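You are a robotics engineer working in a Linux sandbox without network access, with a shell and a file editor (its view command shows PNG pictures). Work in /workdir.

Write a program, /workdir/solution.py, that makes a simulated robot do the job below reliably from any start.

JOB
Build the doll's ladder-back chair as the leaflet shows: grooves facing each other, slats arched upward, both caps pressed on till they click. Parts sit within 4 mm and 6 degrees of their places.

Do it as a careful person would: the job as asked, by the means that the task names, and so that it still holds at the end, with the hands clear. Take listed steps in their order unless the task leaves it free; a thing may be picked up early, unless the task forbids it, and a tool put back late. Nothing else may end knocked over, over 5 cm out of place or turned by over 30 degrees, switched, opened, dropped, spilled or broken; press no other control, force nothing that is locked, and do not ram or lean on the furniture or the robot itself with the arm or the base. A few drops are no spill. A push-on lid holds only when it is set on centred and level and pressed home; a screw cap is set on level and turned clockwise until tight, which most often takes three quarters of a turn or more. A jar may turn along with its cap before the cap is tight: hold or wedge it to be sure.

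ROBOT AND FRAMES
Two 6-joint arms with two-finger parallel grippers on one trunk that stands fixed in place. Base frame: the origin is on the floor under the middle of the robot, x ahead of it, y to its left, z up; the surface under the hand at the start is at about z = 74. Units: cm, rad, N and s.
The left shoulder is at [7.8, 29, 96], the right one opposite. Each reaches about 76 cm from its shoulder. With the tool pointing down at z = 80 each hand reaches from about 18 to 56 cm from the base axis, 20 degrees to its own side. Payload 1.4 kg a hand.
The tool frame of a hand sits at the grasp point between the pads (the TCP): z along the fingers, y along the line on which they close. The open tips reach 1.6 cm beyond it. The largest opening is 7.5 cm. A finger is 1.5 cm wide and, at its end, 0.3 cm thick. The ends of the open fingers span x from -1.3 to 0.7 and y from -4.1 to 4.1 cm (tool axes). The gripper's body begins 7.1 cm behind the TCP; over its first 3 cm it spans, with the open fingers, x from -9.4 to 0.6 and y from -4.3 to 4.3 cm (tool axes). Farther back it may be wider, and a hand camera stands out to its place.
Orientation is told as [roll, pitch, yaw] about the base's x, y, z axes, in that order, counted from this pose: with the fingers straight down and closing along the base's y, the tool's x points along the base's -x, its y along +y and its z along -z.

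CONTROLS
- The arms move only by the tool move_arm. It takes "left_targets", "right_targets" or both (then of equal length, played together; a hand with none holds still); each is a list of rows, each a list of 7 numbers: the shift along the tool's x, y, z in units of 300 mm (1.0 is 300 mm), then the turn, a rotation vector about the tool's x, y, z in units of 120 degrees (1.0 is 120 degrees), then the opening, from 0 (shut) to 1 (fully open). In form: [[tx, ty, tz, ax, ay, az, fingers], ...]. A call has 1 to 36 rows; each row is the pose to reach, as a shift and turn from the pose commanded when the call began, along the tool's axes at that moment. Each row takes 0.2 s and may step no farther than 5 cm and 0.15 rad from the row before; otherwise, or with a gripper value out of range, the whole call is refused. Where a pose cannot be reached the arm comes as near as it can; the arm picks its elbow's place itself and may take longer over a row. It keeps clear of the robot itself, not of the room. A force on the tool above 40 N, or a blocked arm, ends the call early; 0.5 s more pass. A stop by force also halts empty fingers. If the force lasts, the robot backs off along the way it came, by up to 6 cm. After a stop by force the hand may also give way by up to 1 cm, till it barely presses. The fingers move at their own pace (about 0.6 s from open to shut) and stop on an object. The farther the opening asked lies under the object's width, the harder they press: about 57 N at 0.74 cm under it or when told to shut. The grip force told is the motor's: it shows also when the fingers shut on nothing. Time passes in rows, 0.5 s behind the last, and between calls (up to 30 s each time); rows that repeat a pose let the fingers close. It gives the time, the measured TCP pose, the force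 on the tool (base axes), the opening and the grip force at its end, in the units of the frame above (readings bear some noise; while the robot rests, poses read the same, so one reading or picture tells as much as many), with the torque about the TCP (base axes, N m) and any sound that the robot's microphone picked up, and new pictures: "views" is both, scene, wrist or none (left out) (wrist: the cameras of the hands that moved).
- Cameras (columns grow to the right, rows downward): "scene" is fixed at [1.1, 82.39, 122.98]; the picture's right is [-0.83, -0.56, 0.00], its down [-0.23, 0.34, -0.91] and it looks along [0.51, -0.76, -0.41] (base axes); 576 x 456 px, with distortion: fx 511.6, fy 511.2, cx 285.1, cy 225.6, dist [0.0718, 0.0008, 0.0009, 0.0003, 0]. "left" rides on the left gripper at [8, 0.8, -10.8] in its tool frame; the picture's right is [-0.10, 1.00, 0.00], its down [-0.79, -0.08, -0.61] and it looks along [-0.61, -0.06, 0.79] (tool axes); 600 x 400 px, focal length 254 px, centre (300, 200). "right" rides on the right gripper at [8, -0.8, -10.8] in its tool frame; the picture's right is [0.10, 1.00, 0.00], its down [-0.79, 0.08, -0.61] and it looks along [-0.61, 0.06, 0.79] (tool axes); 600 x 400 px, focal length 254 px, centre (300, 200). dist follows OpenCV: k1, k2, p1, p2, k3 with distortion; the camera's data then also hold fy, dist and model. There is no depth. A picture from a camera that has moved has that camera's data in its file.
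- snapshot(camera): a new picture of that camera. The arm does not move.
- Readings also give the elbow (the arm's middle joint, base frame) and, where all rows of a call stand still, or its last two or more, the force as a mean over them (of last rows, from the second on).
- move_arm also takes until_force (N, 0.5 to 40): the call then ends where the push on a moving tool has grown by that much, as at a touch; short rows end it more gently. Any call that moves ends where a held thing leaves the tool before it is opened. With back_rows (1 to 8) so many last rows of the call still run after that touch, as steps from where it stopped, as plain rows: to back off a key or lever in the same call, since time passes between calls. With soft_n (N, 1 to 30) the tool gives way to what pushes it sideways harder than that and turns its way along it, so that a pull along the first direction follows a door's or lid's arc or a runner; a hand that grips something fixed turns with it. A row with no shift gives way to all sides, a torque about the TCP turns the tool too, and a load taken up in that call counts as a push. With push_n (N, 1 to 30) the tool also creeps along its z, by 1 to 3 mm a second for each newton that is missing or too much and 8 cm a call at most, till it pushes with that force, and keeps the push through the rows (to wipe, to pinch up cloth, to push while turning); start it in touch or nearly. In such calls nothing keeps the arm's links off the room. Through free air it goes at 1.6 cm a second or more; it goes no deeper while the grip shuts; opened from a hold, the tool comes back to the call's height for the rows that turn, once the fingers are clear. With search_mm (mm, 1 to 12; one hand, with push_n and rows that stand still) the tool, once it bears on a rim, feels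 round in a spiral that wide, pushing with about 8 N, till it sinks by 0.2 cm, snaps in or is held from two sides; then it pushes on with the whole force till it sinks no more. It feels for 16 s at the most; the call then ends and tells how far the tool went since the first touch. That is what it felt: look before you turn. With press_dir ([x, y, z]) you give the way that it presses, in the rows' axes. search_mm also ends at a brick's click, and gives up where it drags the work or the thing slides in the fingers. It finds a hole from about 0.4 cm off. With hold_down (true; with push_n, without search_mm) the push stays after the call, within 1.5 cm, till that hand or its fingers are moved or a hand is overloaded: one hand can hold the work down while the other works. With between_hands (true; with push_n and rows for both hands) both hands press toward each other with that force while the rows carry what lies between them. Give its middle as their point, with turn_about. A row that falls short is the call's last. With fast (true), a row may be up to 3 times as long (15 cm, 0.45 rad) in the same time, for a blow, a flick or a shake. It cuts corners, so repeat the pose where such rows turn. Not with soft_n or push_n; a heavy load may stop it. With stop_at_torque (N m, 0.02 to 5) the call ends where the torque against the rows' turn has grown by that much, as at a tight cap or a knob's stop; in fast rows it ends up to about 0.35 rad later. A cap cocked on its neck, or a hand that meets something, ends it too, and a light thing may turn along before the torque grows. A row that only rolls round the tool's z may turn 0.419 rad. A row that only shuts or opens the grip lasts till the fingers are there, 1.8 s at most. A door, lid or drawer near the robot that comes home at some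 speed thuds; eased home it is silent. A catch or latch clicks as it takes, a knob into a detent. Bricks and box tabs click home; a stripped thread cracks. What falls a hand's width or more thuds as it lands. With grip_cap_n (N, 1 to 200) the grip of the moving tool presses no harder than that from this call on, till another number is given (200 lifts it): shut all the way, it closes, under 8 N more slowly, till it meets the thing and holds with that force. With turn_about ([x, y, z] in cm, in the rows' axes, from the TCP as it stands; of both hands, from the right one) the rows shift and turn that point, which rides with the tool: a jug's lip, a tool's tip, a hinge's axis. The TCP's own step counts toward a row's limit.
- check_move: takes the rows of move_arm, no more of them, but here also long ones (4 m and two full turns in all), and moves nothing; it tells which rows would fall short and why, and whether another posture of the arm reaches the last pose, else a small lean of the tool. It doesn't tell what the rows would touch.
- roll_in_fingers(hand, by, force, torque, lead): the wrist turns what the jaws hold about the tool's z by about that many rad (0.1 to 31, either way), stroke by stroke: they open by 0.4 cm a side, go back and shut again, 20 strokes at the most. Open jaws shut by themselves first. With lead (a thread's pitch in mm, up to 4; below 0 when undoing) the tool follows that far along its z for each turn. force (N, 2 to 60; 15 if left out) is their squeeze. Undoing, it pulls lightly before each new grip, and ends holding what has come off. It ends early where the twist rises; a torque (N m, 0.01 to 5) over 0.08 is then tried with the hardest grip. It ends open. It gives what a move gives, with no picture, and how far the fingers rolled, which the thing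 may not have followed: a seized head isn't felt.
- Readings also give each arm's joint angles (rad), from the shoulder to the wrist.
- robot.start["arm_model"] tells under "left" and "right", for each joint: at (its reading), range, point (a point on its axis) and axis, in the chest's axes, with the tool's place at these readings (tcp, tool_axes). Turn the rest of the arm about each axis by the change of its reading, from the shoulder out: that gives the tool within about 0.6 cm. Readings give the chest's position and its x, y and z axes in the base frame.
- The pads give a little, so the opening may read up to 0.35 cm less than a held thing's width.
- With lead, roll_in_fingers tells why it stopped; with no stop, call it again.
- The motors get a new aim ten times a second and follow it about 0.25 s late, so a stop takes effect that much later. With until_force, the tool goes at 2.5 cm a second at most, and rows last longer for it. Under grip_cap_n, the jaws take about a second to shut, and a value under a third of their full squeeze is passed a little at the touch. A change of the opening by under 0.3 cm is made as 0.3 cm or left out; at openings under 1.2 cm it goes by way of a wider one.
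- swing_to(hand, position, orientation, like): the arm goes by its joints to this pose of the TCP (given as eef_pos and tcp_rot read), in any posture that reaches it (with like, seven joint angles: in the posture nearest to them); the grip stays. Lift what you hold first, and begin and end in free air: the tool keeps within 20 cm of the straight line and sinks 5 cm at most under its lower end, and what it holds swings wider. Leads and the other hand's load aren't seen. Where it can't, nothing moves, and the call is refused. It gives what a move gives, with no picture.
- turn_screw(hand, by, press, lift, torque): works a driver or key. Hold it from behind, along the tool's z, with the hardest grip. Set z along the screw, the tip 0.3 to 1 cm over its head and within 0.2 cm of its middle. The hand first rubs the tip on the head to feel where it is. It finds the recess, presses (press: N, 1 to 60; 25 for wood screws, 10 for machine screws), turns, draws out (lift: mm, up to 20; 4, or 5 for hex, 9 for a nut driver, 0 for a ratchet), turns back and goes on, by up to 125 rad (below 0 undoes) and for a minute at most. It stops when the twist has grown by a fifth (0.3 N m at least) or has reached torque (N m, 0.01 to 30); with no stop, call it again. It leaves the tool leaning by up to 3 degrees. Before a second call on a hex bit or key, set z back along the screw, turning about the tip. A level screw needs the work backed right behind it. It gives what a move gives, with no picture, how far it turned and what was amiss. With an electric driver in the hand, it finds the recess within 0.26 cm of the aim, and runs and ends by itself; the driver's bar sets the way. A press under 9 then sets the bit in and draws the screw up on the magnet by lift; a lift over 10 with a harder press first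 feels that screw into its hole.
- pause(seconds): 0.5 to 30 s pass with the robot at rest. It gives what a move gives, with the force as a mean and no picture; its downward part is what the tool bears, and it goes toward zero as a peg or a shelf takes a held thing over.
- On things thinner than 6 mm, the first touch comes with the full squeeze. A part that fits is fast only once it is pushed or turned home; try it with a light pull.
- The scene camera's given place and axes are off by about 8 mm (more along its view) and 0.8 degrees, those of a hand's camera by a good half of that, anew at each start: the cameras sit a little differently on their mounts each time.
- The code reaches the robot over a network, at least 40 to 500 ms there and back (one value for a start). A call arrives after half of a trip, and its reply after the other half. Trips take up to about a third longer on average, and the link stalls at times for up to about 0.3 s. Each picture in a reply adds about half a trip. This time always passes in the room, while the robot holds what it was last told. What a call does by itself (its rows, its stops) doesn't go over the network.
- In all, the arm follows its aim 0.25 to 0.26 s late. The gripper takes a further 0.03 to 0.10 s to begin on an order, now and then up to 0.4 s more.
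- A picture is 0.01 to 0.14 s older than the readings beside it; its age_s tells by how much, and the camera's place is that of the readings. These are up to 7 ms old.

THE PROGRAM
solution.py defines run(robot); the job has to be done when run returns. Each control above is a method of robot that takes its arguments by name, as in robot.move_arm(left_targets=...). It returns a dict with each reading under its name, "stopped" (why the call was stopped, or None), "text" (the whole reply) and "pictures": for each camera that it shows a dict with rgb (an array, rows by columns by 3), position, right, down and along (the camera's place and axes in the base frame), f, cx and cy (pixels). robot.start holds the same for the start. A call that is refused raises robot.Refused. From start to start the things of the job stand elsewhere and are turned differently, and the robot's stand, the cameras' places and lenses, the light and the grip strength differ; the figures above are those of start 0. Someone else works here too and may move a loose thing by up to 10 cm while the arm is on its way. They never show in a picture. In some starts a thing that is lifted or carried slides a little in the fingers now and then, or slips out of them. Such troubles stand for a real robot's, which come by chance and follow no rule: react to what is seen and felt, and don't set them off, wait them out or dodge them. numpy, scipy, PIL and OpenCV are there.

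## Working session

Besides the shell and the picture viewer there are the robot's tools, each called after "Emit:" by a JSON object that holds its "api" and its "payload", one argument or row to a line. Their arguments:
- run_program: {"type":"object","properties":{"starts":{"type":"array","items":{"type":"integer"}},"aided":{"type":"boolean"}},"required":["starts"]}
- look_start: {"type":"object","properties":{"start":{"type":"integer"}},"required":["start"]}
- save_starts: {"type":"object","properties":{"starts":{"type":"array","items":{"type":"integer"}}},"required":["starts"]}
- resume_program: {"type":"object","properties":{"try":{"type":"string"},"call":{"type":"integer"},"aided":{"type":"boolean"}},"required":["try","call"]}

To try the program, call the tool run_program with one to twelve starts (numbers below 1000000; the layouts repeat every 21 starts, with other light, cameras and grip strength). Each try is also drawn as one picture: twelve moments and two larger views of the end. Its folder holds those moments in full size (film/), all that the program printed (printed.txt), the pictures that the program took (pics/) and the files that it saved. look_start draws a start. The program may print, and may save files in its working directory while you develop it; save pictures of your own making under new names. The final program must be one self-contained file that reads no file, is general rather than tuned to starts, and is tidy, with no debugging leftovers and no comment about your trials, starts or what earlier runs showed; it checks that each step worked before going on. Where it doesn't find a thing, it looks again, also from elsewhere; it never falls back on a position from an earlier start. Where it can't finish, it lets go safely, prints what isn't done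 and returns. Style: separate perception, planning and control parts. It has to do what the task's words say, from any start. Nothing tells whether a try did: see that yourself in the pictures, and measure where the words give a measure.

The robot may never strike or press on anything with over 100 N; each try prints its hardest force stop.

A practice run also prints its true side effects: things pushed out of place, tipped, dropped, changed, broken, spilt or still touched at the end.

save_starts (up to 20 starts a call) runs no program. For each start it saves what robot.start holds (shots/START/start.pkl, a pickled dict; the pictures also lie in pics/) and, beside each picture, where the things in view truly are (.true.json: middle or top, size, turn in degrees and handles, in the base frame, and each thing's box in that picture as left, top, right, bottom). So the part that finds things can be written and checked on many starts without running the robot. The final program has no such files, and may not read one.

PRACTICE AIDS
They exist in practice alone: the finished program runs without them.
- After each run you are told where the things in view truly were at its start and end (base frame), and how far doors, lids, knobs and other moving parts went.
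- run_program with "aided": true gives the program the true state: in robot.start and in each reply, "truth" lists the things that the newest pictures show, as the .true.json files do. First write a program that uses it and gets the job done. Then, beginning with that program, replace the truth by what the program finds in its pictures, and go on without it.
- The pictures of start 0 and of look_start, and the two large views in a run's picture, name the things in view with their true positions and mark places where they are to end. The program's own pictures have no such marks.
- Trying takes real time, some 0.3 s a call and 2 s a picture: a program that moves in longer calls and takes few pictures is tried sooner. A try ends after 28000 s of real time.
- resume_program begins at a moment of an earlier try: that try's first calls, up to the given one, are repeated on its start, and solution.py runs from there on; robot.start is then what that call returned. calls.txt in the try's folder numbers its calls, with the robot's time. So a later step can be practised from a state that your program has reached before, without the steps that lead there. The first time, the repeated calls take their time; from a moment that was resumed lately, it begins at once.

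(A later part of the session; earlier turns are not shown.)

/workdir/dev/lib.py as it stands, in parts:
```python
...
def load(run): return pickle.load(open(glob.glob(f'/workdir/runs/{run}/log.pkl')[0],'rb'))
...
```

```bash
cd /workdir; cat src/p3b_planner.py src/p4_control.py
```

```text
# The tool's pose in the part's frame, the width held, the opening beforehand, and how much it is disliked.
Grasp = namedtuple('Grasp', 'T width opening cost')


def tips_at(point, yaw, pitch):
    """The tool's pose with the lowest corner of the fingertips at the height of a point, and centred over it."""
    return tool_pose(np.add(point, 0.6 * abs(np.sin(np.radians(pitch))) * Z), yaw, pitch) @ shift(z=-1.6)


def grasps_for(kind):
    if kind == 'frame':
        rims = [((m * 4.43, -0.7), 90, 1.15, 0) for m in (-1, 1)] + [((0, -3.97), 0, 0.8, 0), ((0, 3.26), 0, 2.22, 0)]
        return [Grasp(tips_at((*spot, RECESS_Z + 0.06), yaw + flip, pitch), width, width + 2.2, cost + abs(pitch - 8) / 20)
                for spot, yaw, width, cost in rims for flip in (0, 180) for pitch in (8, 20, 32)]
    if kind == 'post':
        return [Grasp(tool_pose((0, 0, 11.6), yaw, pitch), 1.5, 4.2, abs(pitch - 42) / 20 + (yaw != 180))
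                for yaw in (0, 90, 180, 270) for pitch in (32, 42, 52)]
    if kind == 'slat':
        return [Grasp(turn(Z, flip) @ tips_at((0.5, 0, 1.8), 0, pitch), 0.4, 2.6, pitch / 20)
                for flip in (0, 180) for pitch in (15, 22, 29, 36, 43)]
    if kind == 'cap':
        return [Grasp(tool_pose((0, 0, BALL_Z), yaw, pitch) @ shift(x=0.15, z=-0.6), 1.85, 4.0, abs(pitch - 25) / 20)
                for yaw in range(0, 360, 20) for pitch in (15, 25, 35, 45)]
    return [Grasp(tips_at((0, 0, 0.75), flip, pitch), 5.5, 7.5, abs(pitch) / 20)
            for flip in (0, 180) for pitch in (-20, -10, 0, 10, 20, 30)]


def socket_pose(m):
    """A post's place in the frame, on the side m of the chair."""
    return shift(m * SOCKET_X, SOCKET_Y, SEAT_Z - TENON) @ turn(Z, 90 + 90 * m)


class Planner:
    """Chooses places, grasps, viewpoints and paths that are in reach and clear of things."""

    ROOM_TO_WORK, ROOM_TO_PASS = 1.0, 2.6

    def __init__(self, start, scene):
        self.scene = scene
        self.arms = {side: Kinematics(start, side) for side in SIDES}

    def as_read(self, side, tcp):
        """What the readings will say when the tool truly is at a pose."""
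        hand = self.scene.hands[side]
        return tcp @ hand.read.seen_from(hand.tcp)

    def slack(self, side, *poses):
        return min(self.arms[side].slack(self.as_read(side, tcp)) for tcp in poses) - 0.05

    def forearm(self, side, tcp):
        """Points on the arm's middle line, from the elbow to the wrist."""
        arm = self.arms[side]
        elbow, hinge, wrist = (F[:3, 3] for F in arm.frames(arm.joints(tcp))[2:5])
        return np.vstack([np.linspace(elbow, hinge, 8), np.linspace(hinge, wrist, 3)])

    def obstacles(self, side, with_other_hand=True):
        """Points on all that a hand could run into, and the extra berth that each one gets."""
        hand, other = self.scene.hands[side], self.scene.hands[other_side(side)]
        groups = [(apply(thing.world, thing.shape.skin), 0.0) for thing in self.scene.known() if hand.tcp not in thing.lineage]
        if with_other_hand:
            groups += [(apply(node.world, node.shape.skin), 2.0) for node in other.fingers + [other.palm]]
            groups.append((self.forearm(other_side(side), other.tcp.world), 6.0))
        return np.vstack([points for points, _ in groups]), np.concatenate([np.full(len(p), berth) for p, berth in groups])

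    def clearance(self, side, tcp, obstacles, width=None, loaded=False):
        """The room round a hand at a pose. Fingers and their load need 1 cm less, which is credited to them."""
        hand, (points, berths) = self.scene.hands[side], obstacles
        width = hand.width if width is None else width
        bodies = [(tcp, hand.palm.shape, 0.0)]
        bodies += [(tcp @ shift(y=m * width / 2), finger.shape, 1.0) for m, finger in zip((-1, 1), hand.fingers)]
        if loaded:
            bodies += [(tcp @ thing.seen_from(hand.tcp), thing.shape, 1.0) for thing in self.scene.family(hand.tcp)]
        room = (cdist(self.forearm(side, tcp), points) - berths).min() - 4.5
        for T, shape, credit in bodies:
            vertices, local = apply(T, shape.vertices), apply(inverse(T), points)
            room = min(room, credit + (vertices[:, 2] - self.scene.ground(vertices)).min())
            near = np.linalg.norm(local - shape.centre, axis=1) < shape.radius + berths + 4
            if near.any():
                room = min(room, credit + (shape.distance(local[near]) - berths[near]).min())
        return min(room, 4.0)

    def _through(self, side, stops):
        """Closely spaced poses along straight lines in joint space."""
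        arm, poses = self.arms[side], []
        error = inverse(self.as_read(side, np.eye(4)))
        joints = [arm.joints(self.as_read(side, stop)) for stop in stops]
        joints[1:-1] = [arm.within_range(q) for q in joints[1:-1]]
        for a, b in zip(joints, joints[1:]):
            distance, angle = gap(arm.tcp(a), arm.tcp(b))
            count = int(np.ceil(max(distance / 2.2, angle / 5.5, np.abs(b - a).max() / 0.12)))
            poses += [arm.tcp(q) @ error for q in np.linspace(a, b, count + 1)[1:]]
        return poses or [stops[-1]]

    def path(self, side, goal, width=None):
        """Poses that take a hand and its load to a goal, over or round what is in the way."""
        hand, obstacles = self.scene.hands[side], self.obstacles(side)
        start, width = hand.tcp.world, max(hand.width, width or 0.0)
        ends = [(T[:3, 3], self.clearance(side, T, obstacles, width, True)) for T in (start, goal)]

        def shortfall(T):
            needed = min([self.ROOM_TO_PASS] + [room - 0.4 + 0.1 * np.linalg.norm(T[:3, 3] - at) for at, room in ends])
            return needed - self.clearance(side, T, obstacles, width, True)

        def drawn_back(T, level, back):
            inward = unit(np.r_[self.arms[side].base[:2] - T[:2, 3], 0])
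            return shift(*(back * inward + max(0.0, level - T[2, 3]) * Z)) @ T

        low, high = sorted([start[2, 3], goal[2, 3]])
        routes = [[start, goal]]
        for level, back in itertools.product([low + 4, low + 9] + list(np.arange(high, 117, 4)), (0, 7, 14)):
            tops = [drawn_back(T, level, back) for T in (start, goal)]
            routes += [[start, *tops, goal], [start, raised(start, 3), *tops, raised(goal, 3), goal]][:1 + bool(back)]
        routes.sort(key=lambda stops: sum(gap(a, b)[0] for a, b in zip(stops, stops[1:])))
        best, least = None, 1.0
        for stops in routes:
            poses, worst = self._through(side, stops), 0.0
            for T in poses:
                worst = max(worst, shortfall(T))
                if worst >= least:
                    break
            else:
                best, least = poses, worst
                if worst == 0:
                    break
        if best is None:
            raise Trouble(f'the {side} hand has no free way')
        return best

    def lookout(self, side, number=0):
        """Poses high over a hand's own side from which it overlooks the table; the first is its resting place."""
        x, y, z, yaw, pitch = [(28, 26, 104, -6, 13), (30, 38, 102, 14, 0), (30, 17, 103, 5, 0), (37, 22, 103, 15, 26)][number]
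        m = 1 if side == 'left' else -1
        return tool_pose((x, m * y, z), m * yaw, pitch)

    def viewpoint(self, side, points, elevation, across=None):
        """A pose from which a shut hand's camera sees the points, as square to the heading `across` as may be."""
        hand, target = self.scene.hands[side], np.mean(points, 0)
        obstacles, outward = self.obstacles(side), self.arms[side].outward(target)
        blockers = [node for node in self.scene.blockers() if node.parent is not hand.tcp]
        options = []
        for bearing, dip, distance, aside in itertools.product(
                outward + np.arange(-75, 76, 12.5), elevation + np.array([-10, 0, 12]), (16, 19, 22, 26), (-30, 0, 30)):
            eye = target - distance * (turn(Z, bearing) @ turn(Y, dip))[:3, 0]
            tcp = tool_pose(eye, bearing + aside, (60 if aside else 78) - dip) @ shift(*-hand.camera.T[:3, 3])
            cost = distance + abs(dip - elevation) / 5 + abs(bearing + aside - outward) / 25 + gap(tcp, hand.tcp.world)[0] / 20
            options.append((cost + (0 if across is None else 14 * abs(np.cos(np.radians(bearing - across)))), eye, tcp))
        best, least = None, np.inf
        for cost, eye, tcp in sorted(options, key=lambda option: option[0]):
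            if cost < least and self.slack(side, tcp) > 0.05 and eye[0] > 17:
                cost += 25 * hidden(eye, points, blockers).mean()
                if cost < least and self.clearance(side, tcp, obstacles, 0.0) > 3.2:
                    best, least = tcp, cost
        return self.lookout(side) if best is None else best

    def site(self):
        """A free spot between the boards where both arms can work on the chair, its seat toward the robot."""
        spots = corners(np.arange(33, 45, 0.5), np.arange(-14, 14.1, 0.5), [TABLE_Z])
        cost = np.hypot(spots[:, 0] - 35.5, spots[:, 1] - 1) / 2
        for thing in self.scene.known():
            if self.scene.frame not in thing.lineage:
                room = thing.shape.distance(apply(inverse(thing.world), spots + 0.5 * Z))
                cost += 6 * np.maximum(0, 8.5 - room) + (thing.kind != 'board') * 0.5 * np.maximum(0, 13 - room)
        return shift(*spots[cost.argmin()]) @ turn(Z, -90)

    def pick_cost(self, side, part, grasp, obstacles):
        """How awkward it is to take a part so; infinite if it can't be done."""
        tcp = part.world @ grasp.T
        slack = self.slack(side, tcp, raised(tcp, 5))
        room = self.clearance(side, tcp, obstacles, grasp.opening) if slack > 0 else 0.0
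        if room < self.ROOM_TO_WORK - 0.1:
            return np.inf
        room_above = self.clearance(side, raised(tcp, 2.5), obstacles, grasp.opening)
        return grasp.cost + self.strain(side, tcp, slack) + 2 * max(0, 2.2 - room_above)

    def strain(self, side, tcp, slack):
        """Grows as a pose nears the joints' ends, lies far out or leans out of the arm's plane."""
        arm = self.arms[side]
        return 0.1 / (slack + 0.03) + np.linalg.norm(tcp[:2, 3] - arm.base[:2]) / 15 + abs(arm.joints(tcp)[4])

    def transfer(self, part, places, sides=SIDES):
        """The best hand, grasp and one of the places, to take a part there."""
        options = []
        for side in sides:
            obstacles = self.obstacles(side, False)
            for grasp in grasps_for(part.kind):
                cost = self.pick_cost(side, part, grasp, obstacles)
                for number, place in enumerate(places if cost < np.inf else ()):
                    tcp = place @ grasp.T
                    slack = self.slack(side, tcp, raised(tcp, 5))
                    if slack > 0:
                        options.append((cost + 2 * self.strain(side, tcp, slack), side, grasp, number, obstacles))
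        for cost, side, grasp, number, obstacles in sorted(options, key=lambda option: option[0]):
            if self.clearance(side, places[number] @ grasp.T, obstacles, grasp.width + 0.8) > self.ROOM_TO_WORK:
                return side, grasp, number
        return None

    @staticmethod
    def slide(start, spot, angle, share=1.0):
        """A thing's pose on its level way to a spot while it turns by an angle."""
        return shift(*share * (spot - start[:3, 3])) @ about(start[:3, 3], turn(Z, share * angle)) @ start

    def shove(self, part, goal):
        """The hand, grasp and turn that bring a part to a goal's spot, turned as far toward the goal as one grasp can."""
        wanted, options = wrap(heading(goal[:3, 0]) - heading(part.world[:3, 0])), []
        for side in SIDES:
            obstacles = self.obstacles(side, False)
            for grasp in grasps_for(part.kind):
                cost = self.pick_cost(side, part, grasp, obstacles)
                for whole in (wanted, wanted - np.copysign(360, wanted)) if cost < np.inf else ():
                    for angle in np.linspace(whole, 0, 2 + int(abs(whole) / 15)):
                        way = [self.slide(part.world, goal[:3, 3], angle, share) @ grasp.T for share in (1, 0.8, 0.6, 0.4, 0.2)]
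                        if all(self.slack(side, tcp, raised(tcp, 5)) > 0 for tcp in way) \
                                and self.clearance(side, raised(way[0], 1), obstacles, grasp.opening) > 0.9:
                            left_over = abs(whole - angle)
                            options.append((cost + 5 * (left_over > 0) + left_over / 20, side, grasp, angle))
                            break
        return min(options, key=lambda option: option[0])[1:] if options else None


# =============================================================================
# Control
# =============================================================================

class Arm:
    """Drives one soft-jointed arm. Goals are true poses of the tool, as the scene estimates them."""

    WIDEST = 7.5
    RUN_UP = np.array([0.018, 0.028, 0.02, 0.025, 0.022, 0.025])

    def __init__(self, robot, side, planner):
        self.robot, self.side, self.planner = robot, side, planner
        self.scene, self.model = planner.scene, planner.arms[side]
        self.hand = self.scene.hands[side]
        self.reply = robot.start
        self.aim = self.hand.read.T         # the commanded pose
        self.opening = self.WIDEST          # the commanded opening
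        self.lead = np.zeros(6)             # how far the joints' aims lie ahead of where they come to rest

    @property
    def tcp(self):
        return self.hand.tcp.world

    @property
    def force(self):
        return np.array(self.reply.get(self.side + '_mean force', self.reply[self.side + '_contact_force']))

    def _play(self, aims, openings=None, **options):
        """Runs through commanded poses, one each 0.2 s unless a step is too long for that."""
        rows, last = [], self.aim
        for aim, opening in zip(aims, [self.opening] * len(aims) if openings is None else openings):
            distance, angle = gap(last, aim)
            count = int(max(distance / 4.5, angle / 8)) + 1
            rows += [(between(last, aim, (k + 1) / count), opening) for k in range(count)]
            last = aim
        while rows:
            batch = list(itertools.takewhile(lambda row: gap(self.aim, row[0])[1] < 115, rows[:36]))
            rows = rows[len(batch):]
            units = np.repeat([30, np.radians(120)], 3)
            targets = [np.r_[to_twist(inverse(self.aim) @ aim) / units, opening / self.WIDEST].tolist() for aim, opening in batch]
            self.reply = self.robot.move_arm(**{self.side + '_targets': targets}, **options)
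            self.scene.follow(self.reply, self.side)
            self.aim, self.opening = batch[-1]
            if self.reply['stopped'] or 'out of reach' in self.reply['text']:
                self.aim = self.hand.read.T
                raise Trouble(f"the {self.side} arm stopped: {self.reply['stopped'] or 'out of reach'}")

    def _joints_for(self, tcp):
        return self.model.joints(self.planner.as_read(self.side, tcp)) + self.lead

    def _aims(self, joints):
        return [self.model.tcp(np.clip(q, self.model.low + 0.015, self.model.high - 0.015)) for q in joints]

    def follow(self, poses, opening=None):
        self.opening = self.opening if opening is None else opening
        self._play(self._aims([self._joints_for(T) for T in poses + poses[-1:]]))

    def travel(self, goal, opening=None):
        """Goes to a goal on a path that is clear."""
        self.follow(self.planner.path(self.side, goal, opening), opening)

    def glide(self, goal, step=0.5):
        """Goes straight to a goal."""
        start, end = self.model.joints(self.aim), self._joints_for(goal)
        distance, angle = gap(self.aim, self.model.tcp(end))
        shares = np.linspace(0, 1, int(max(distance, angle / 3) / step) + 2)[1:]
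        line = [self.model.joints(between(self.model.tcp(start), self.model.tcp(end), share)) for share in shares]
        self._play(self._aims(line + [end]))

    def settle(self, goal, trust=1.0):
        """Comes down on a goal with every joint from the same side as ever, so that friction and play repeat.

        What the joints then still trail by is learnt, as far as `trust` says.
        """
        end = self._joints_for(goal)
        above = self._joints_for(raised(goal, 1.0)) - end
        sense = np.where(np.abs(above) > 1e-3, np.sign(above), 1)
        sense[4] = -1
        run_up = sense * np.maximum(np.abs(above), self.RUN_UP)
        top = self.model.tcp(end + run_up)
        way_up = [between(self.aim, top, share) for share in np.linspace(0, 1, int(gap(self.aim, top)[0]) + 2)[1:]]
        self._play(self._aims([self.model.joints(T) for T in way_up] + [end + k * run_up for k in (1, 0.7, 0.4, 0.2, 0.07, 0, 0)]))
        self.lead += trust * (self.model.joints(self.aim) - self.model.joints(self.hand.read.T) - self.lead)

    def press(self, goal, force, point):
        """Leans on what the tool touches at a goal, so that it pushes with about a force at a point."""
        start, end = self.model.joints(self.aim), self._joints_for(goal)
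        end = end + self.model.give(end, force, point)
        self._play(self._aims(list(np.linspace(start, end, int(np.abs(end - start).max() / 0.02) + 2)[1:]) + [end] * 2))

    def grip(self, force=200):
        """Shuts the fingers slowly."""
        openings = list(np.arange(self.opening - 0.45, 0.4, -0.45)) + [0.0] * 3
        self._play([self.aim] * len(openings), openings, grip_cap_n=force)

    def open(self, opening):
        self._play([self.aim] * 2, [opening] * 2)

    def snapshot(self):
        self.scene.see(self.side, self.robot.snapshot(camera=self.side)['pictures'][self.side])
```

```bash
cd /workdir; cat src/p5_job.py; cat dev/build.sh dev/wrap.py dev/x_post.py; cat dev/lib.py dev/show.py
```

```text
# =============================================================================
# The job
# =============================================================================

class Builder:
    """Carries out the leaflet's steps and checks each of them."""

    IN_HAND = spread(0.15, 0.06, 0.15, 0.7, 2.5, 0.7)

    def __init__(self, robot):
        self.scene = Scene(robot.start)
        self.planner = Planner(robot.start, self.scene)
        self.arms = {side: Arm(robot, side, self.planner) for side in SIDES}
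        self.frame = self.scene.frame
        self.done = []

    # ---- Looking

    def look(self, sides, things=None):
        """Takes pictures and updates the scene. Returns the things that are not where they were thought to be."""
        for side in sides:
            if side not in self.scene.views:
                self.arms[side].snapshot()
        astray = self.scene.track(self.scene.known() if things is None else things)
        if astray: DBG('astray', [(t.kind, round(t.match, 2)) for t in astray])  #DEV
        return astray

    def survey(self, wanted):
        """Looks over the table, from more places if need be, till the wanted things are found."""
        scene = self.scene
        for number in range(4):
            for arm in self.arms.values():
                arm.travel(self.planner.lookout(arm.side, number), 0.0)
            for thing in self.look(SIDES):
                scene.forget(thing)
            for thing in scene.boards + [scene.frame, scene.pad] + scene.caps:
                if not thing.known:
                    scene.find(thing)
            if all(thing.known for thing in wanted):
                return
        raise Trouble('could not find the ' + ', '.join(thing.kind for thing in wanted if not thing.known))

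    def chair(self):
        return self.scene.family(self.frame)

    def watch(self, worker, points, elevation):
        """Brings the idle hand's camera to where it sees the points from the side."""
        arm = self.arms[other_side(worker.side)]
        across = heading(np.mean(points, 0) - worker.hand.camera.position)
        goal = self.planner.viewpoint(arm.side, points, elevation, across)
        arm.travel(goal, 0.0)

    # ---- Handling

    def reach(self, arm, goal, opening=None):
        """Takes a hand to a goal; the other one steps back first if it is in the way."""
        other = self.arms[other_side(arm.side)]
        rooms = [self.planner.clearance(arm.side, goal, self.planner.obstacles(arm.side, both), opening, True) for both in (True, False)]
        if rooms[0] < min(rooms[1], self.planner.ROOM_TO_PASS):
            other.travel(self.planner.lookout(other.side))
        arm.travel(goal, opening)

    def pick(self, arm, part, grasp, lift):
        scene = self.scene
        top = apply(part.world, part.shape.vertices)[:, 2].max()
        rise = top + 3.2 - (part.world @ grasp.T)[2, 3]
        self.reach(arm, raised(part.world @ grasp.T, rise + 1), grasp.opening)
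        arm.settle(raised(part.world @ grasp.T, rise))
        scene.loosen(part.lineage[-1], flat(0.3, 2), shift(*part.position))
        for attempt in range(5):
            if part in self.look([arm.side]):
                raise Trouble(f'the {part.kind} is not where it was')
            goal = raised(part.world @ grasp.T, 0.4)
            miss = np.abs(to_twist(inverse(goal) @ arm.tcp)[:3])
            DBG('pick', part.kind, tw(inverse(goal) @ arm.tcp), part.match)
            if (miss < (0.22, 0.12, 0.22)).all():
                break
            arm.settle(goal, 0.7)
        arm.glide(part.world @ grasp.T, 0.2)
        off = to_twist(inverse(part.world @ grasp.T) @ arm.tcp) * (1, 0, 1, 0, 1, 0)
        arm.grip()
        DBG('grip', arm.hand.width, arm.force, off)
        if abs(arm.hand.width - grasp.width) > 0.3:
            raise Trouble(f'the fingers did not close on the {part.kind}')
        scene.put(part, arm.hand.tcp, inverse(grasp.T @ from_twist(off)), self.IN_HAND, arm.tcp)
        arm.glide(raised(arm.tcp, lift + 0.6))

    def let_go(self, arm, part, parent, T, doubt, opening):
        arm.open(opening)
        self.scene.put(part, parent, T, doubt)

    def on_table(self, T):
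        return shift(*T[:2, 3], TABLE_Z) @ turn(Z, heading(T[:3, 0]))

    def bring_frame(self):
        """Sets the frame down where both arms can work on it."""
        for _ in range(5):
            site = self.planner.site()
            distance, angle = gap(self.frame.world, site)
            if distance < 1.5 and angle < 8:
                return
            side, grasp, angle = self.planner.shove(self.frame, site)
            DBG('shove', side, grasp.T[:3, 3], angle, site[:2, 3])
            arm = self.arms[side]
            self.pick(arm, self.frame, grasp, 1.5)
            start = self.on_table(self.frame.world)
            count = int(max(distance / 1.2, abs(angle) / 5)) + 2
            way = [self.planner.slide(start, site[:3, 3], angle, share) @ inverse(self.frame.T) for share in np.linspace(0, 1, count)]
            arm.follow([raised(T, 1.8) for T in way])
            arm.settle(raised(way[-1], 0.8))
            arm.glide(raised(way[-1], -0.1), 0.25)
            self.let_go(arm, self.frame, None, self.on_table(self.frame.world), flat(0.3, 2), grasp.opening)
            arm.glide(raised(arm.tcp, 4), 1.0)
            self.look([side])
#!/bin/bash
# build.sh            -> clean;  build.sh dev [experiment] -> with recorder
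cd /workdir
if [ "$1" = dev ]; then cat src/p*.py dev/wrap.py $2 > solution.py; else cat src/p*.py | grep -v '#DEV' | grep -v '^ *DBG(' > solution.py; fi
python -m py_compile solution.py && wc -l solution.py


# ---- development wrapper
import pickle, time, traceback, re, os
np.set_printoptions(precision=2, suppress=True, linewidth=200)
def tw(T):
    t=to_twist(T); t[3:]=np.degrees(t[3:]); return t
def dump_state(b):
    sc=b.scene; idx=lambda n: None if n is None else (sc.nodes.index(n) if n in sc.nodes else 'keep')
    return dict(cov=sc.covariance.astype(np.float64), nodes=[(idx(n.parent),n.T,n.known) for n in sc.nodes],
        hands={h:(x.read.T,x.width) for h,x in sc.hands.items()}, arms={h:(a.aim,a.opening,a.lead.copy()) for h,a in b.arms.items()},
        extra={k:v for k,v in vars(b).items() if isinstance(v,(int,float,np.ndarray))}, done=[sc.nodes.index(n) for n in getattr(b,'done',[])])
def load_state(b,s):
    sc=b.scene; sc.covariance=s['cov'].copy(); sc.views={}
    for n,(p,T,k) in zip(sc.nodes,s['nodes']):
        if p!='keep': n.parent=None if p is None else sc.nodes[p]
        n.T,n.known=T,k
    for h,(T,w) in s['hands'].items(): sc.hands[h].read.T=T; sc.hands[h].open_to(w)
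    for h,(aim,o,l) in s['arms'].items(): b.arms[h].aim,b.arms[h].opening,b.arms[h].lead=aim,o,l.copy()
    vars(b).update(s['extra']); b.done=[sc.nodes[i] for i in s['done']]
class Rec:
    def __init__(self,robot):
        self.robot=robot; self.start=robot.start; self.Refused=robot.Refused; self.log=[dict(name='start',r=robot.start,state=None)]; self.b=None
    def __getattr__(self,name):
        def f(**kw):
            if self.b: self.log[-1]['state']=dump_state(self.b)
            r=getattr(self.robot,name)(**kw)
            self.log.append(dict(name=name,kw=kw,r=r,state=None,stack=[x.name for x in traceback.extract_stack() if x.filename==f.__code__.co_filename][1:-1]))
            odd=[x for x in r['text'].split('\n') if not re.match(r'(time_s|left_|right_|chest|taken|stops so far|\w+ joints allow|truth)',x)]
            if odd: print('   [%d]'%(len(self.log)-1),' | '.join(odd)[:300])
            return r
        return f
REC=None
def DBG(*a): print('[%d]'%(len(REC.log)-1 if REC else 0),*[round(x,2) if isinstance(x,float) else x for x in a])
_init=Builder.__init__
def _init2(self,robot):
    _init(self,robot); robot.b=self
Builder.__init__=_init2
def resumed(robot,run,call):
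    log=pickle.load(open(f'/workdir/runs/{run}/log.pkl','rb')); now=robot.start
    robot.start=log[0]['r']; b=Builder(robot); load_state(b,log[call]['state']); robot.log=log[:call+1]
    for l in robot.log[1:]: l['r'].pop('pictures',0)
    return b
_run=globals().get('run')
def run(robot):
    global REC
    REC=Rec(robot); t0=time.time()
    try: (globals().get('main') or _run)(REC)
    except Exception: traceback.print_exc(); print(traceback.format_exc()[-900:])
    finally:
        if REC.b: REC.log[-1]['state']=dump_state(REC.b)
        pickle.dump(REC.log,open('log.pkl','wb')); print('calls',len(REC.log),'pics',sum(l['name']=='snapshot' for l in REC.log),'wall %.0f cpu %.0f'%(time.time()-t0,time.process_time()))
def main(robot):
    b=Builder(robot); sc=b.scene; sc.calibrate(); b.survey(sc.things); b.bring_frame()
    post=sc.posts[1]; F=sc.frame
    side,grasp,n=b.planner.transfer(post,[F.world@socket_pose(m) for m in (-1,1)]); m=(-1,1)[n]; arm=b.arms[side]
    DBG(side,m,tw(grasp.T))
    b.pick(arm,post,grasp,3.5)
    b.look([side],[post]); DBG('in hand',tw(grasp.T@post.T),post.match)
    mouth=lambda: F.world@socket_pose(m)@shift(z=TENON)
    G=lambda T: mouth()@T@inverse(post.T)
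    b.reach(arm,G(shift(z=2.5)))
    b.watch(arm,apply(mouth(),corners((-.5,.5),(-.5,.5),(0.1,2))),35)
    def show(tag):
        F0=F.world
        b.look(SIDES,[F,post]); DBG(tag,tw(inverse(mouth())@post.world),'frame',tw(inverse(F0)@F.world),'F',arm.force,post.match,F.match)
    arm.settle(G(shift(z=1.2))); show('high')
    for off in ((0,0),(0.1,0),(0,0.1),(0.15,-0.15),(0,0)):
        for k in range(3):
            arm.settle(G(shift(*off,0.25)),0.6); show('hover')
            if np.abs((inverse(mouth())@post.world)[:2,3]-off).max()<.05: break
        arm.glide(G(shift(*off,-0.3)),0.15)
        sc.loosen(F,spread(.1,.1,.03,.5,.5,1)); sc.loosen(post,b.IN_HAND/3,arm.tcp); sc.loosen(arm.hand.tcp,loose(.1,.5)); show('DOWN')
        arm.glide(raised(arm.tcp,1.2)); sc.put(F,None,b.on_table(F.world),flat(.2,2))
import pickle, glob, json, time, sys, os
for f in sorted(glob.glob('/workdir/src/p*.py')): exec(compile(open(f).read(),f,'exec'))
np.set_printoptions(precision=2,suppress=True,linewidth=200)
def overlay(sc,view,things=None,s=2,crop=None,blockers=None,label=''):
    im=cv2.resize(view.image[...,::-1].clip(0,255).astype(np.uint8),None,fx=s,fy=s,interpolation=cv2.INTER_CUBIC)
    for t in sc.traces([view],[t for t in sc.things if t.known] if things is None else things,blockers):
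        for u in (t.pixels+.5)*s-.5: im[int(round(u[1])),int(round(u[0]))]=(0,255,0)
    if crop is not None:
        u=(view.project(np.asarray(crop[0],float))[0]*s); r=int(crop[1]*s)
        im=cv2.getRectSubPix(im,(2*r+1,2*r+1),(float(int(np.clip(u[0],r,im.shape[1]-r-1))),float(int(np.clip(u[1],r,im.shape[0]-r-1)))))
    im=np.ascontiguousarray(im[::-1,::-1])
    if label: cv2.putText(im,label,(3,14),0,.5,(255,255,0),1)
    return im
def sheet(path,ims,cols):
    ims=list(ims); h=max(i.shape[0] for i in ims); w=max(i.shape[1] for i in ims)
    ims=[cv2.copyMakeBorder(i,0,h-i.shape[0],0,w-i.shape[1],0) for i in ims]
    while len(ims)%cols: ims.append(ims[0]*0)
    cv2.imwrite(path,np.vstack([np.hstack(ims[i:i+cols]) for i in range(0,len(ims),cols)]))
def tw(T):
    t=to_twist(T); t[3:]=np.degrees(t[3:]); return t
_src=open('/workdir/dev/wrap.py').read()
exec(_src[_src.index('def dump_state'):_src.index('class Rec')])
def DBG(*a): print(*[round(x,2) if isinstance(x,float) else x for x in a])
class Dummy:
    def __init__(s,start): s.start=start
def load(run): return pickle.load(open(glob.glob(f'/workdir/runs/{run}/log.pkl')[0],'rb'))
def at(log,i,views=True,state=None):
    """the builder as it was after call i, with the pictures that were current then"""
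    b=Builder(Dummy(log[0]['r'])); load_state(b,log[i if state is None else state]['state'])
    while views and log[i]['name']=='snapshot':
        for h,p in log[i]['r']['pictures'].items():
            if h not in b.scene.views: b.scene.see(h,p)
        i-=1
    return b
from lib import *
# show.py run cols scale [crop=node:radius] calls...
log=load(sys.argv[1]); cols=int(sys.argv[2]); s=float(sys.argv[3]); ims=[]; crop=None; plain=False
for a in sys.argv[4:]:
    if a=='plain': plain=True; continue
    if a.startswith('crop='): crop=a[5:].split(':') if a[5:] else None; continue
    i=int(a); j=i
    while j+1<len(log) and log[j+1]['name']=='snapshot': j+=1
    b=at(log,i,state=j); sc=b.scene; h=list(log[i]['r']['pictures'])[0]
    c=None if not crop else (apply(sc.things[int(crop[0])].world,[float(x) for x in crop[2:5]] or [0,0,0]),int(crop[1]))
    ims.append(overlay(sc,sc.views[h],things=[] if plain else None,s=s,crop=c,label=f'{i} {h}'))
sheet('../tmp/a.png',ims,cols)
```

View /workdir/start0/pics/000_scene.png

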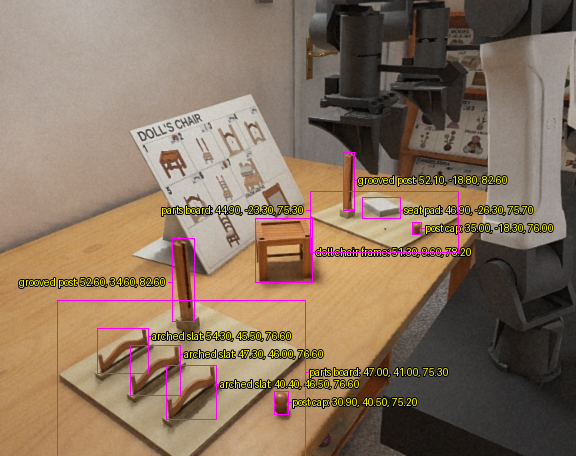

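```bash
cd /workdir; cat runs/009_start0/printed.txt; ls runs/009_start0; cd dev; python - <<'E'
from lib import *
log=load('009_start0')
for i,l in enumerate(log):
    if l['name']=='start': continue
    kw=l['kw']
    print(i,l['name'],{k:(len(v) if isinstance(v,list) else v) for k,v in kw.items()},l['r'].get('time_s'),l['stack'][1:3])
E
```

```text
[4] shove left [-0.22  3.26  9.67] -130.5 [35.5  1. ]
[7] pick frame [-0.75  0.12 -2.21  0.4   0.98 -1.38] 0.74
[9] pick frame [-0.03 -0.12  0.05 -0.16  0.18 -0.15] 0.72
[11] grip 2.09 [0.78 0.04 2.32] [ 0.02 -0.   -0.05 -0.    0.    0.  ]
[19] right -1 [   0.      0.     11.6  -168.04    0.     64.51]
[22] pick post [-4.71 -0.4  -4.89  0.8  -0.45 -1.87] 0.85
[24] pick post [ 0.13 -0.16  0.08  0.25  0.26 -0.08] 0.83
[26] pick post [ 0.11 -0.04  0.12 -0.01  0.05  0.13] 0.84
[28] grip 1.4 [-0.36 -0.01  0.54] [-0.13 -0.   -0.14  0.   -0.    0.  ]
[30] in hand [-0.43  0.   -0.32  0.12  2.09  0.08] 0.82
[36] high [-0.06 -0.75  1.26 -1.88 -1.8  -1.73] frame [ 0.01  0.03 -0.    0.    0.    0.05] F [-1.   0.3  1. ] 0.66 0.74
[39] hover [ 0.17 -0.09 -0.18 -0.64 -0.05 -0.14] frame [-0.   -0.    0.    0.   -0.   -0.01] F [1.4 0.2 1.1] 0.65 0.7
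[42] hover [-0.03 -0.17  0.11 -0.08  0.1  -0.22] frame [ 0.  0.  0. -0.  0. -0.] F [ 0.9 -0.1  0.8] 0.66 0.71
[45] hover [ 0.08  0.05  0.5  -0.04  0.03 -0.65] frame [ 0.    0.   -0.   -0.    0.    0.01] F [-0.1 -0.4  0.6] 0.66 0.72
[48] DOWN [ 0.08 -0.08 -0.11 -0.42  0.04 -0.59] frame [-0.02 -0.01  0.   -0.03  0.06  0.06] F [ 0.3 -0.3  1. ] 0.69 0.7
[52] hover [ 0.3  -0.11 -0.1  -0.46 -0.08 -0.19] frame [0.01 0.01 0.   0.   0.   0.  ] F [-0.1 -0.1  0. ] 0.67 0.7
[55] hover [ 0.07 -0.05  0.38  0.15 -0.23 -0.27] frame [-0.  0. -0. -0. -0. -0.] F [-0.2  0.2  0.1] 0.67 0.71
[58] hover [-0.11  0.03  0.23 -0.1   0.33 -0.31] frame [ 0.    0.   -0.    0.   -0.   -0.01] F [0.3 0.2 0.2] 0.68 0.71
[61] DOWN [ 0.06  0.08 -0.28 -0.08  0.36 -0.57] frame [ 0.01  0.03  0.    0.01  0.   -0.01] F [-0.4  0.9  1.6] 0.68 0.69
[65] hover [-0.1   0.26  0.09 -0.01  0.58 -0.29] frame [ 0.   -0.   -0.    0.   -0.    0.01] F [-1.   0.5 -0.8] 0.67 0.7
[68] hover [-0.05  0.07  0.39 -0.01  0.09 -0.12] frame [-0.    0.    0.   -0.    0.    0.01] F [-0.8 -0.4  0.3] 0.68 0.7
[71] DOWN [ 0.27  0.07 -0.18 -0.23 -0.39 -0.17] frame [ 0.    0.01 -0.   -0.   -0.03  0.01] F [-0.7  0.7  1.1] 0.68 0.69
[75] hover [ 0.3  -0.09  0.22  0.1  -0.76  0.19] frame [-0.02 -0.03  0.    0.    0.   -0.1 ] F [-0.6 -0.2  0.4] 0.66 0.69
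[78] hover [ 0.11 -0.25  0.07 -0.15 -0.11 -0.1 ] frame [0.01 0.   0.   0.   0.   0.01] F [-0.1  0.2 -0.1] 0.66 0.7
[81] hover [ 0.05 -0.32  0.06 -0.1   0.11 -0.08] frame [-0.   -0.    0.    0.    0.    0.01] F [-0.5 -0.2 -0.2] 0.66 0.7
[84] DOWN [ 0.04 -0.22 -0.05 -0.04  0.43 -0.04] frame [ 0.01  0.01  0.    0.03 -0.03 -0.02] F [0.2 0.  0.4] 0.66 0.7
[88] hover [ 0.09  0.05  0.44  0.4  -0.37 -0.19] frame [-0.   -0.    0.    0.   -0.    0.03] F [0.2 0.  0.3] 0.68 0.71
[91] hover [-0.12  0.06  0.13 -0.14  0.41 -0.14] frame [ 0.  0. -0.  0. -0. -0.] F [ 0.6 -0.4  0.3] 0.68 0.71
[94] hover [-0.12  0.04  0.19 -0.    0.1   0.09] frame [-0.  0. -0. -0. -0.  0.] F [-0.7  0.3  0.3] 0.67 0.71
[97] DOWN [ 0.24 -0.01 -0.2  -0.32  0.   -0.04] frame [-0.01 -0.01  0.01 -0.06 -0.   -0.  ] F [-0.5  1.5  0.1] 0.68 0.7
calls 99 pics 49 wall 473 cpu 49
calls.txt
film
film.png
log.pkl
pics
printed.txt
solution.py
1 move_arm {'left_targets': 7} 2.4 ['survey', 'travel']
2 move_arm {'right_targets': 7} 4.6 ['survey', 'travel']
3 snapshot {'camera': 'left'} None ['survey', 'look']
4 snapshot {'camera': 'right'} None ['survey', 'look']
5 move_arm {'left_targets': 15} 39.0 ['bring_frame', 'pick']
6 move_arm {'left_targets': 9} 41.5 ['bring_frame', 'pick']
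7 snapshot {'camera': 'left'} None ['bring_frame', 'pick']
8 move_arm {'left_targets': 8} 44.7 ['bring_frame', 'pick']
9 snapshot {'camera': 'left'} None ['bring_frame', 'pick']
10 move_arm {'left_targets': 3} 46.7 ['bring_frame', 'pick']
11 move_arm {'left_targets': 11, 'grip_cap_n': 200} 50.0 ['bring_frame', 'pick']
12 move_arm {'left_targets': 6} 51.9 ['bring_frame', 'pick']
13 move_arm {'left_targets': 24} 57.4 ['bring_frame', 'follow']
14 move_arm {'left_targets': 5} 59.1 ['bring_frame', 'follow']
15 move_arm {'left_targets': 8} 61.4 ['bring_frame', 'settle']
16 move_arm {'left_targets': 4} 62.9 ['bring_frame', 'glide']
17 move_arm {'left_targets': 2} 64.7 ['bring_frame', 'let_go']
18 move_arm {'left_targets': 6} 66.6 ['bring_frame', 'glide']
19 snapshot {'camera': 'left'} None ['bring_frame', 'look']
20 move_arm {'right_targets': 14} 70.9 ['pick', 'reach']
21 move_arm {'right_targets': 8} 73.2 ['pick', 'settle']
22 snapshot {'camera': 'right'} None ['pick', 'look']
23 move_arm {'right_targets': 13} 77.1 ['pick', 'settle']
24 snapshot {'camera': 'right'} None ['pick', 'look']
25 move_arm {'right_targets': 9} 80.2 ['pick', 'settle']
26 snapshot {'camera': 'right'} None ['pick', 'look']
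27 move_arm {'right_targets': 3} 82.0 ['pick', 'glide']
28 move_arm {'right_targets': 11, 'grip_cap_n': 200} 90.5 ['pick', 'grip']
29 move_arm {'right_targets': 10} 93.2 ['pick', 'glide']
30 snapshot {'camera': 'right'} None ['look', 'snapshot']
31 move_arm {'left_targets': 17} 97.8 ['reach', 'travel']
32 move_arm {'right_targets': 24} 103.5 ['reach', 'travel']
33 move_arm {'left_targets': 10} 107.5 ['watch', 'travel']
34 move_arm {'right_targets': 8} 109.8 ['settle', '_play']
35 snapshot {'camera': 'left'} None ['show', 'look']
36 snapshot {'camera': 'right'} None ['show', 'look']
37 move_arm {'right_targets': 8} 113.2 ['settle', '_play']
38 snapshot {'camera': 'left'} None ['show', 'look']
39 snapshot {'camera': 'right'} None ['show', 'look']
40 move_arm {'right_targets': 10} 116.7 ['settle', '_play']
41 snapshot {'camera': 'left'} None ['show', 'look']
42 snapshot {'camera': 'right'} None ['show', 'look']
43 move_arm {'right_targets': 10} 120.3 ['settle', '_play']
44 snapshot {'camera': 'left'} None ['show', 'look']
45 snapshot {'camera': 'right'} None ['show', 'look']
46 move_arm {'right_targets': 6} 122.9 ['glide', '_play']
47 snapshot {'camera': 'left'} None ['show', 'look']
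48 snapshot {'camera': 'right'} None ['show', 'look']
49 move_arm {'right_targets': 4} 125.4 ['glide', '_play']
50 move_arm {'right_targets': 9} 127.9 ['settle', '_play']
51 snapshot {'camera': 'left'} None ['show', 'look']
52 snapshot {'camera': 'right'} None ['show', 'look']
53 move_arm {'right_targets': 10} 131.7 ['settle', '_play']
54 snapshot {'camera': 'left'} None ['show', 'look']
55 snapshot {'camera': 'right'} None ['show', 'look']
56 move_arm {'right_targets': 9} 135.0 ['settle', '_play']
57 snapshot {'camera': 'left'} None ['show', 'look']
58 snapshot {'camera': 'right'} None ['show', 'look']
59 move_arm {'right_targets': 5} 137.5 ['glide', '_play']
60 snapshot {'camera': 'left'} None ['show', 'look']
61 snapshot {'camera': 'right'} None ['show', 'look']
62 move_arm {'right_targets': 4} 140.0 ['glide', '_play']
63 move_arm {'right_targets': 9} 142.5 ['settle', '_play']
64 snapshot {'camera': 'left'} None ['show', 'look']
65 snapshot {'camera': 'right'} None ['show', 'look']
66 move_arm {'right_targets': 10} 146.3 ['settle', '_play']
67 snapshot {'camera': 'left'} None ['show', 'look']
68 snapshot {'camera': 'right'} None ['show', 'look']
69 move_arm {'right_targets': 6} 149.1 ['glide', '_play']
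70 snapshot {'camera': 'left'} None ['show', 'look']
71 snapshot {'camera': 'right'} None ['show', 'look']
72 move_arm {'right_targets': 4} 151.6 ['glide', '_play']
73 move_arm {'right_targets': 9} 154.1 ['settle', '_play']
74 snapshot {'camera': 'left'} None ['show', 'look']
75 snapshot {'camera': 'right'} None ['show', 'look']
76 move_arm {'right_targets': 10} 157.6 ['settle', '_play']
77 snapshot {'camera': 'left'} None ['show', 'look']
78 snapshot {'camera': 'right'} None ['show', 'look']
79 move_arm {'right_targets': 10} 161.2 ['settle', '_play']
80 snapshot {'camera': 'left'} None ['show', 'look']
81 snapshot {'camera': 'right'} None ['show', 'look']
82 move_arm {'right_targets': 4} 163.5 ['glide', '_play']
83 snapshot {'camera': 'left'} None ['show', 'look']
84 snapshot {'camera': 'right'} None ['show', 'look']
85 move_arm {'right_targets': 4} 166.0 ['glide', '_play']
86 move_arm {'right_targets': 9} 168.5 ['settle', '_play']
87 snapshot {'camera': 'left'} None ['show', 'look']
88 snapshot {'camera': 'right'} None ['show', 'look']
89 move_arm {'right_targets': 9} 171.9 ['settle', '_play']
90 snapshot {'camera': 'left'} None ['show', 'look']
91 snapshot {'camera': 'right'} None ['show', 'look']
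92 move_arm {'right_targets': 10} 175.5 ['settle', '_play']
93 snapshot {'camera': 'left'} None ['show', 'look']
94 snapshot {'camera': 'right'} None ['show', 'look']
95 move_arm {'right_targets': 5} 178.0 ['glide', '_play']
96 snapshot {'camera': 'left'} None ['show', 'look']
97 snapshot {'camera': 'right'} None ['show', 'look']
98 move_arm {'right_targets': 4} 180.4 ['glide', '_play']
```

```bash
cd /workdir/dev; export OMP_NUM_THREADS=1 OPENBLAS_NUM_THREADS=1; python show.py 009_start0 2 1.3 19 30 35 36
```

```text
(no output)
```

View /workdir/tmp/a.png

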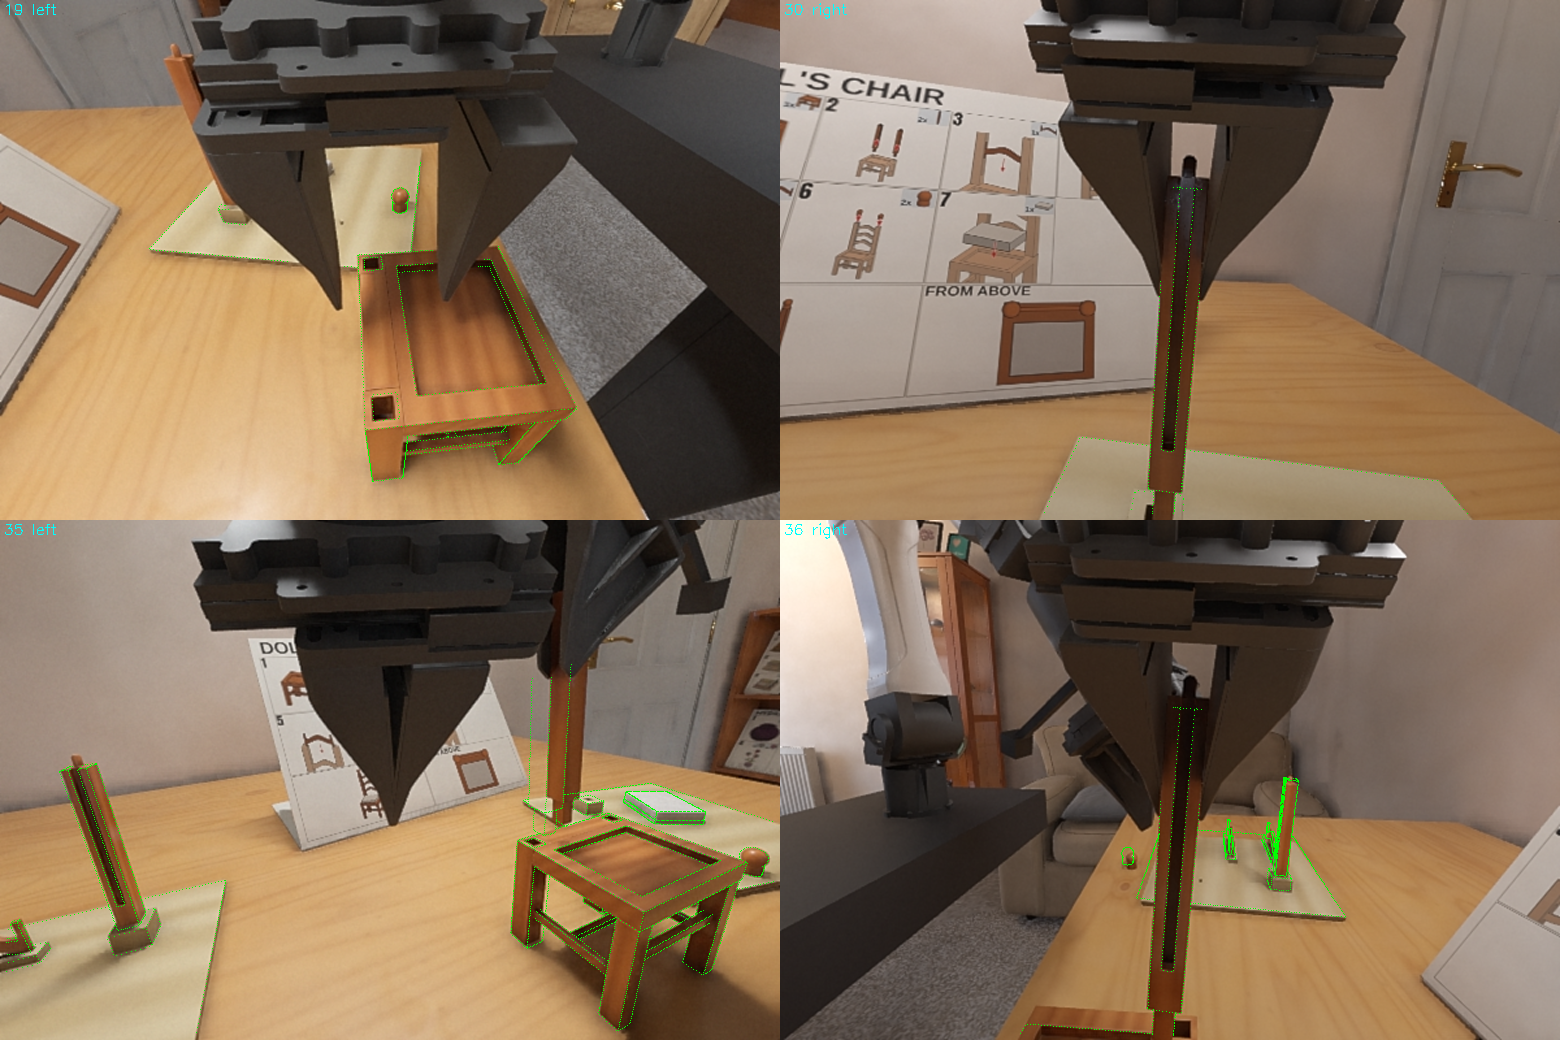

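```bash
cd /workdir/dev; export OMP_NUM_THREADS=1 OPENBLAS_NUM_THREADS=1; python show.py 009_start0 3 6 plain crop=0:40:4.17:3.49:8.5 19 crop=3:40:0:0:1 36 crop=3:40:0:0:15 36 crop=3:40:0:0:1 48 47 crop=3:40:0:0:15 22
```

```text
(no output)
```

View /workdir/tmp/a.png

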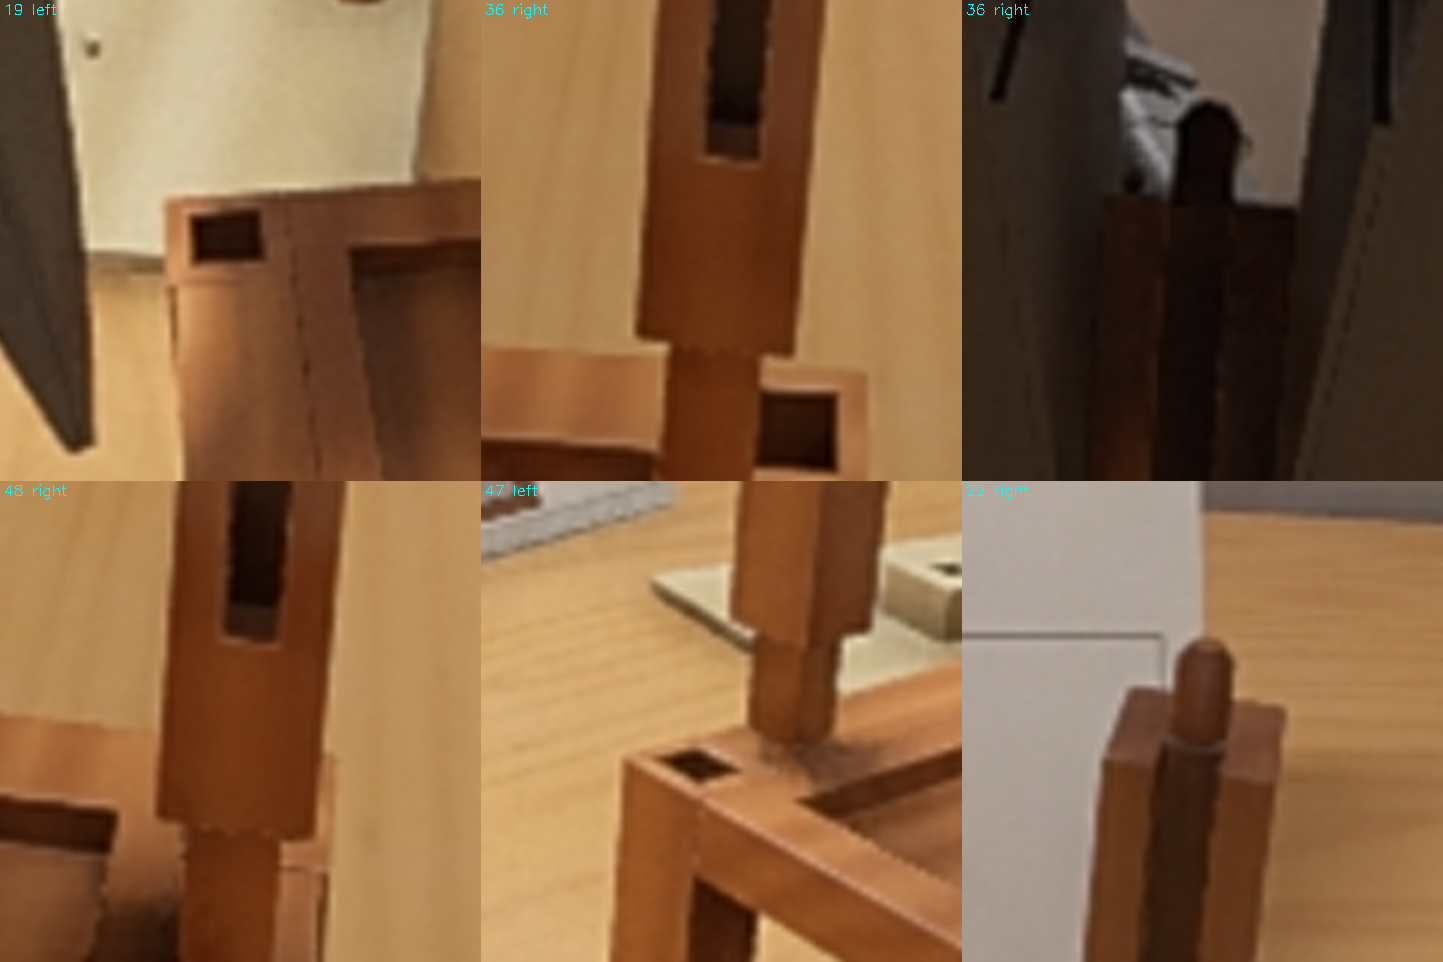

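```bash
cd /workdir/runs; for d in 004* 008* 009*; do echo $d; ls -l --time-style=full-iso $d | awk '{print $7,$9}' | tr '\n' ' '; echo; tail -1 $d/printed.txt; ls -l --time-style=full-iso $d/pics | awk '{print $7,$9}' | sed -n '2p;$p'; done
```

```text
004_start0
  00:00:00.000000000 calls.txt 00:16:54.734476138 film 00:00:00.000000000 film.png 00:16:41.030476753 log.pkl 00:14:22.558800196 pics 00:16:41.034476753 printed.txt 00:13:58.719919110 solution.py 
Refused: row 2 steps farther than a row can; nothing moved
00:00:00.000000000 000_left.json
00:00:00.000000000 005_right.png
004_start6
  00:00:00.000000000 calls.txt 00:17:07.978475543 film 00:00:00.000000000 film.png 00:16:52.930476219 log.pkl 00:14:20.892712184 pics 00:16:52.934476219 printed.txt 00:13:58.298213318 solution.py 
Refused: row 2 steps farther than a row can; nothing moved
00:00:00.000000000 000_left.json
00:00:00.000000000 005_right.png
008_start2
  00:00:00.000000000 calls.txt 00:51:54.342381847 film 00:00:00.000000000 film.png 00:51:43.724049096 log.pkl 00:51:43.712338701 pics 00:51:43.724049096 printed.txt 00:51:24.430479366 solution.py 
calls 9 pics 4 wall 18 cpu 1
00:00:00.000000000 000_left.json
00:00:00.000000000 009_right.png
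008_start3
  00:00:00.000000000 calls.txt 00:51:54.282381849 film 00:00:00.000000000 film.png 00:51:43.826446145 log.pkl 00:51:43.812007574 pics 00:51:43.826446145 printed.txt 00:51:23.593685225 solution.py 
calls 9 pics 4 wall 19 cpu 1
00:00:00.000000000 000_left.json
00:00:00.000000000 009_right.png
009_start0
  00:00:00.000000000 calls.txt 01:08:49.794336244 film 00:00:00.000000000 film.png 01:08:15.122337801 log.pkl 01:08:11.017087932 pics 01:08:15.122337801 printed.txt 01:00:21.307377029 solution.py 
calls 99 pics 49 wall 473 cpu 49
00:00:00.000000000 000_left.json
00:00:00.000000000 117_right.png
```

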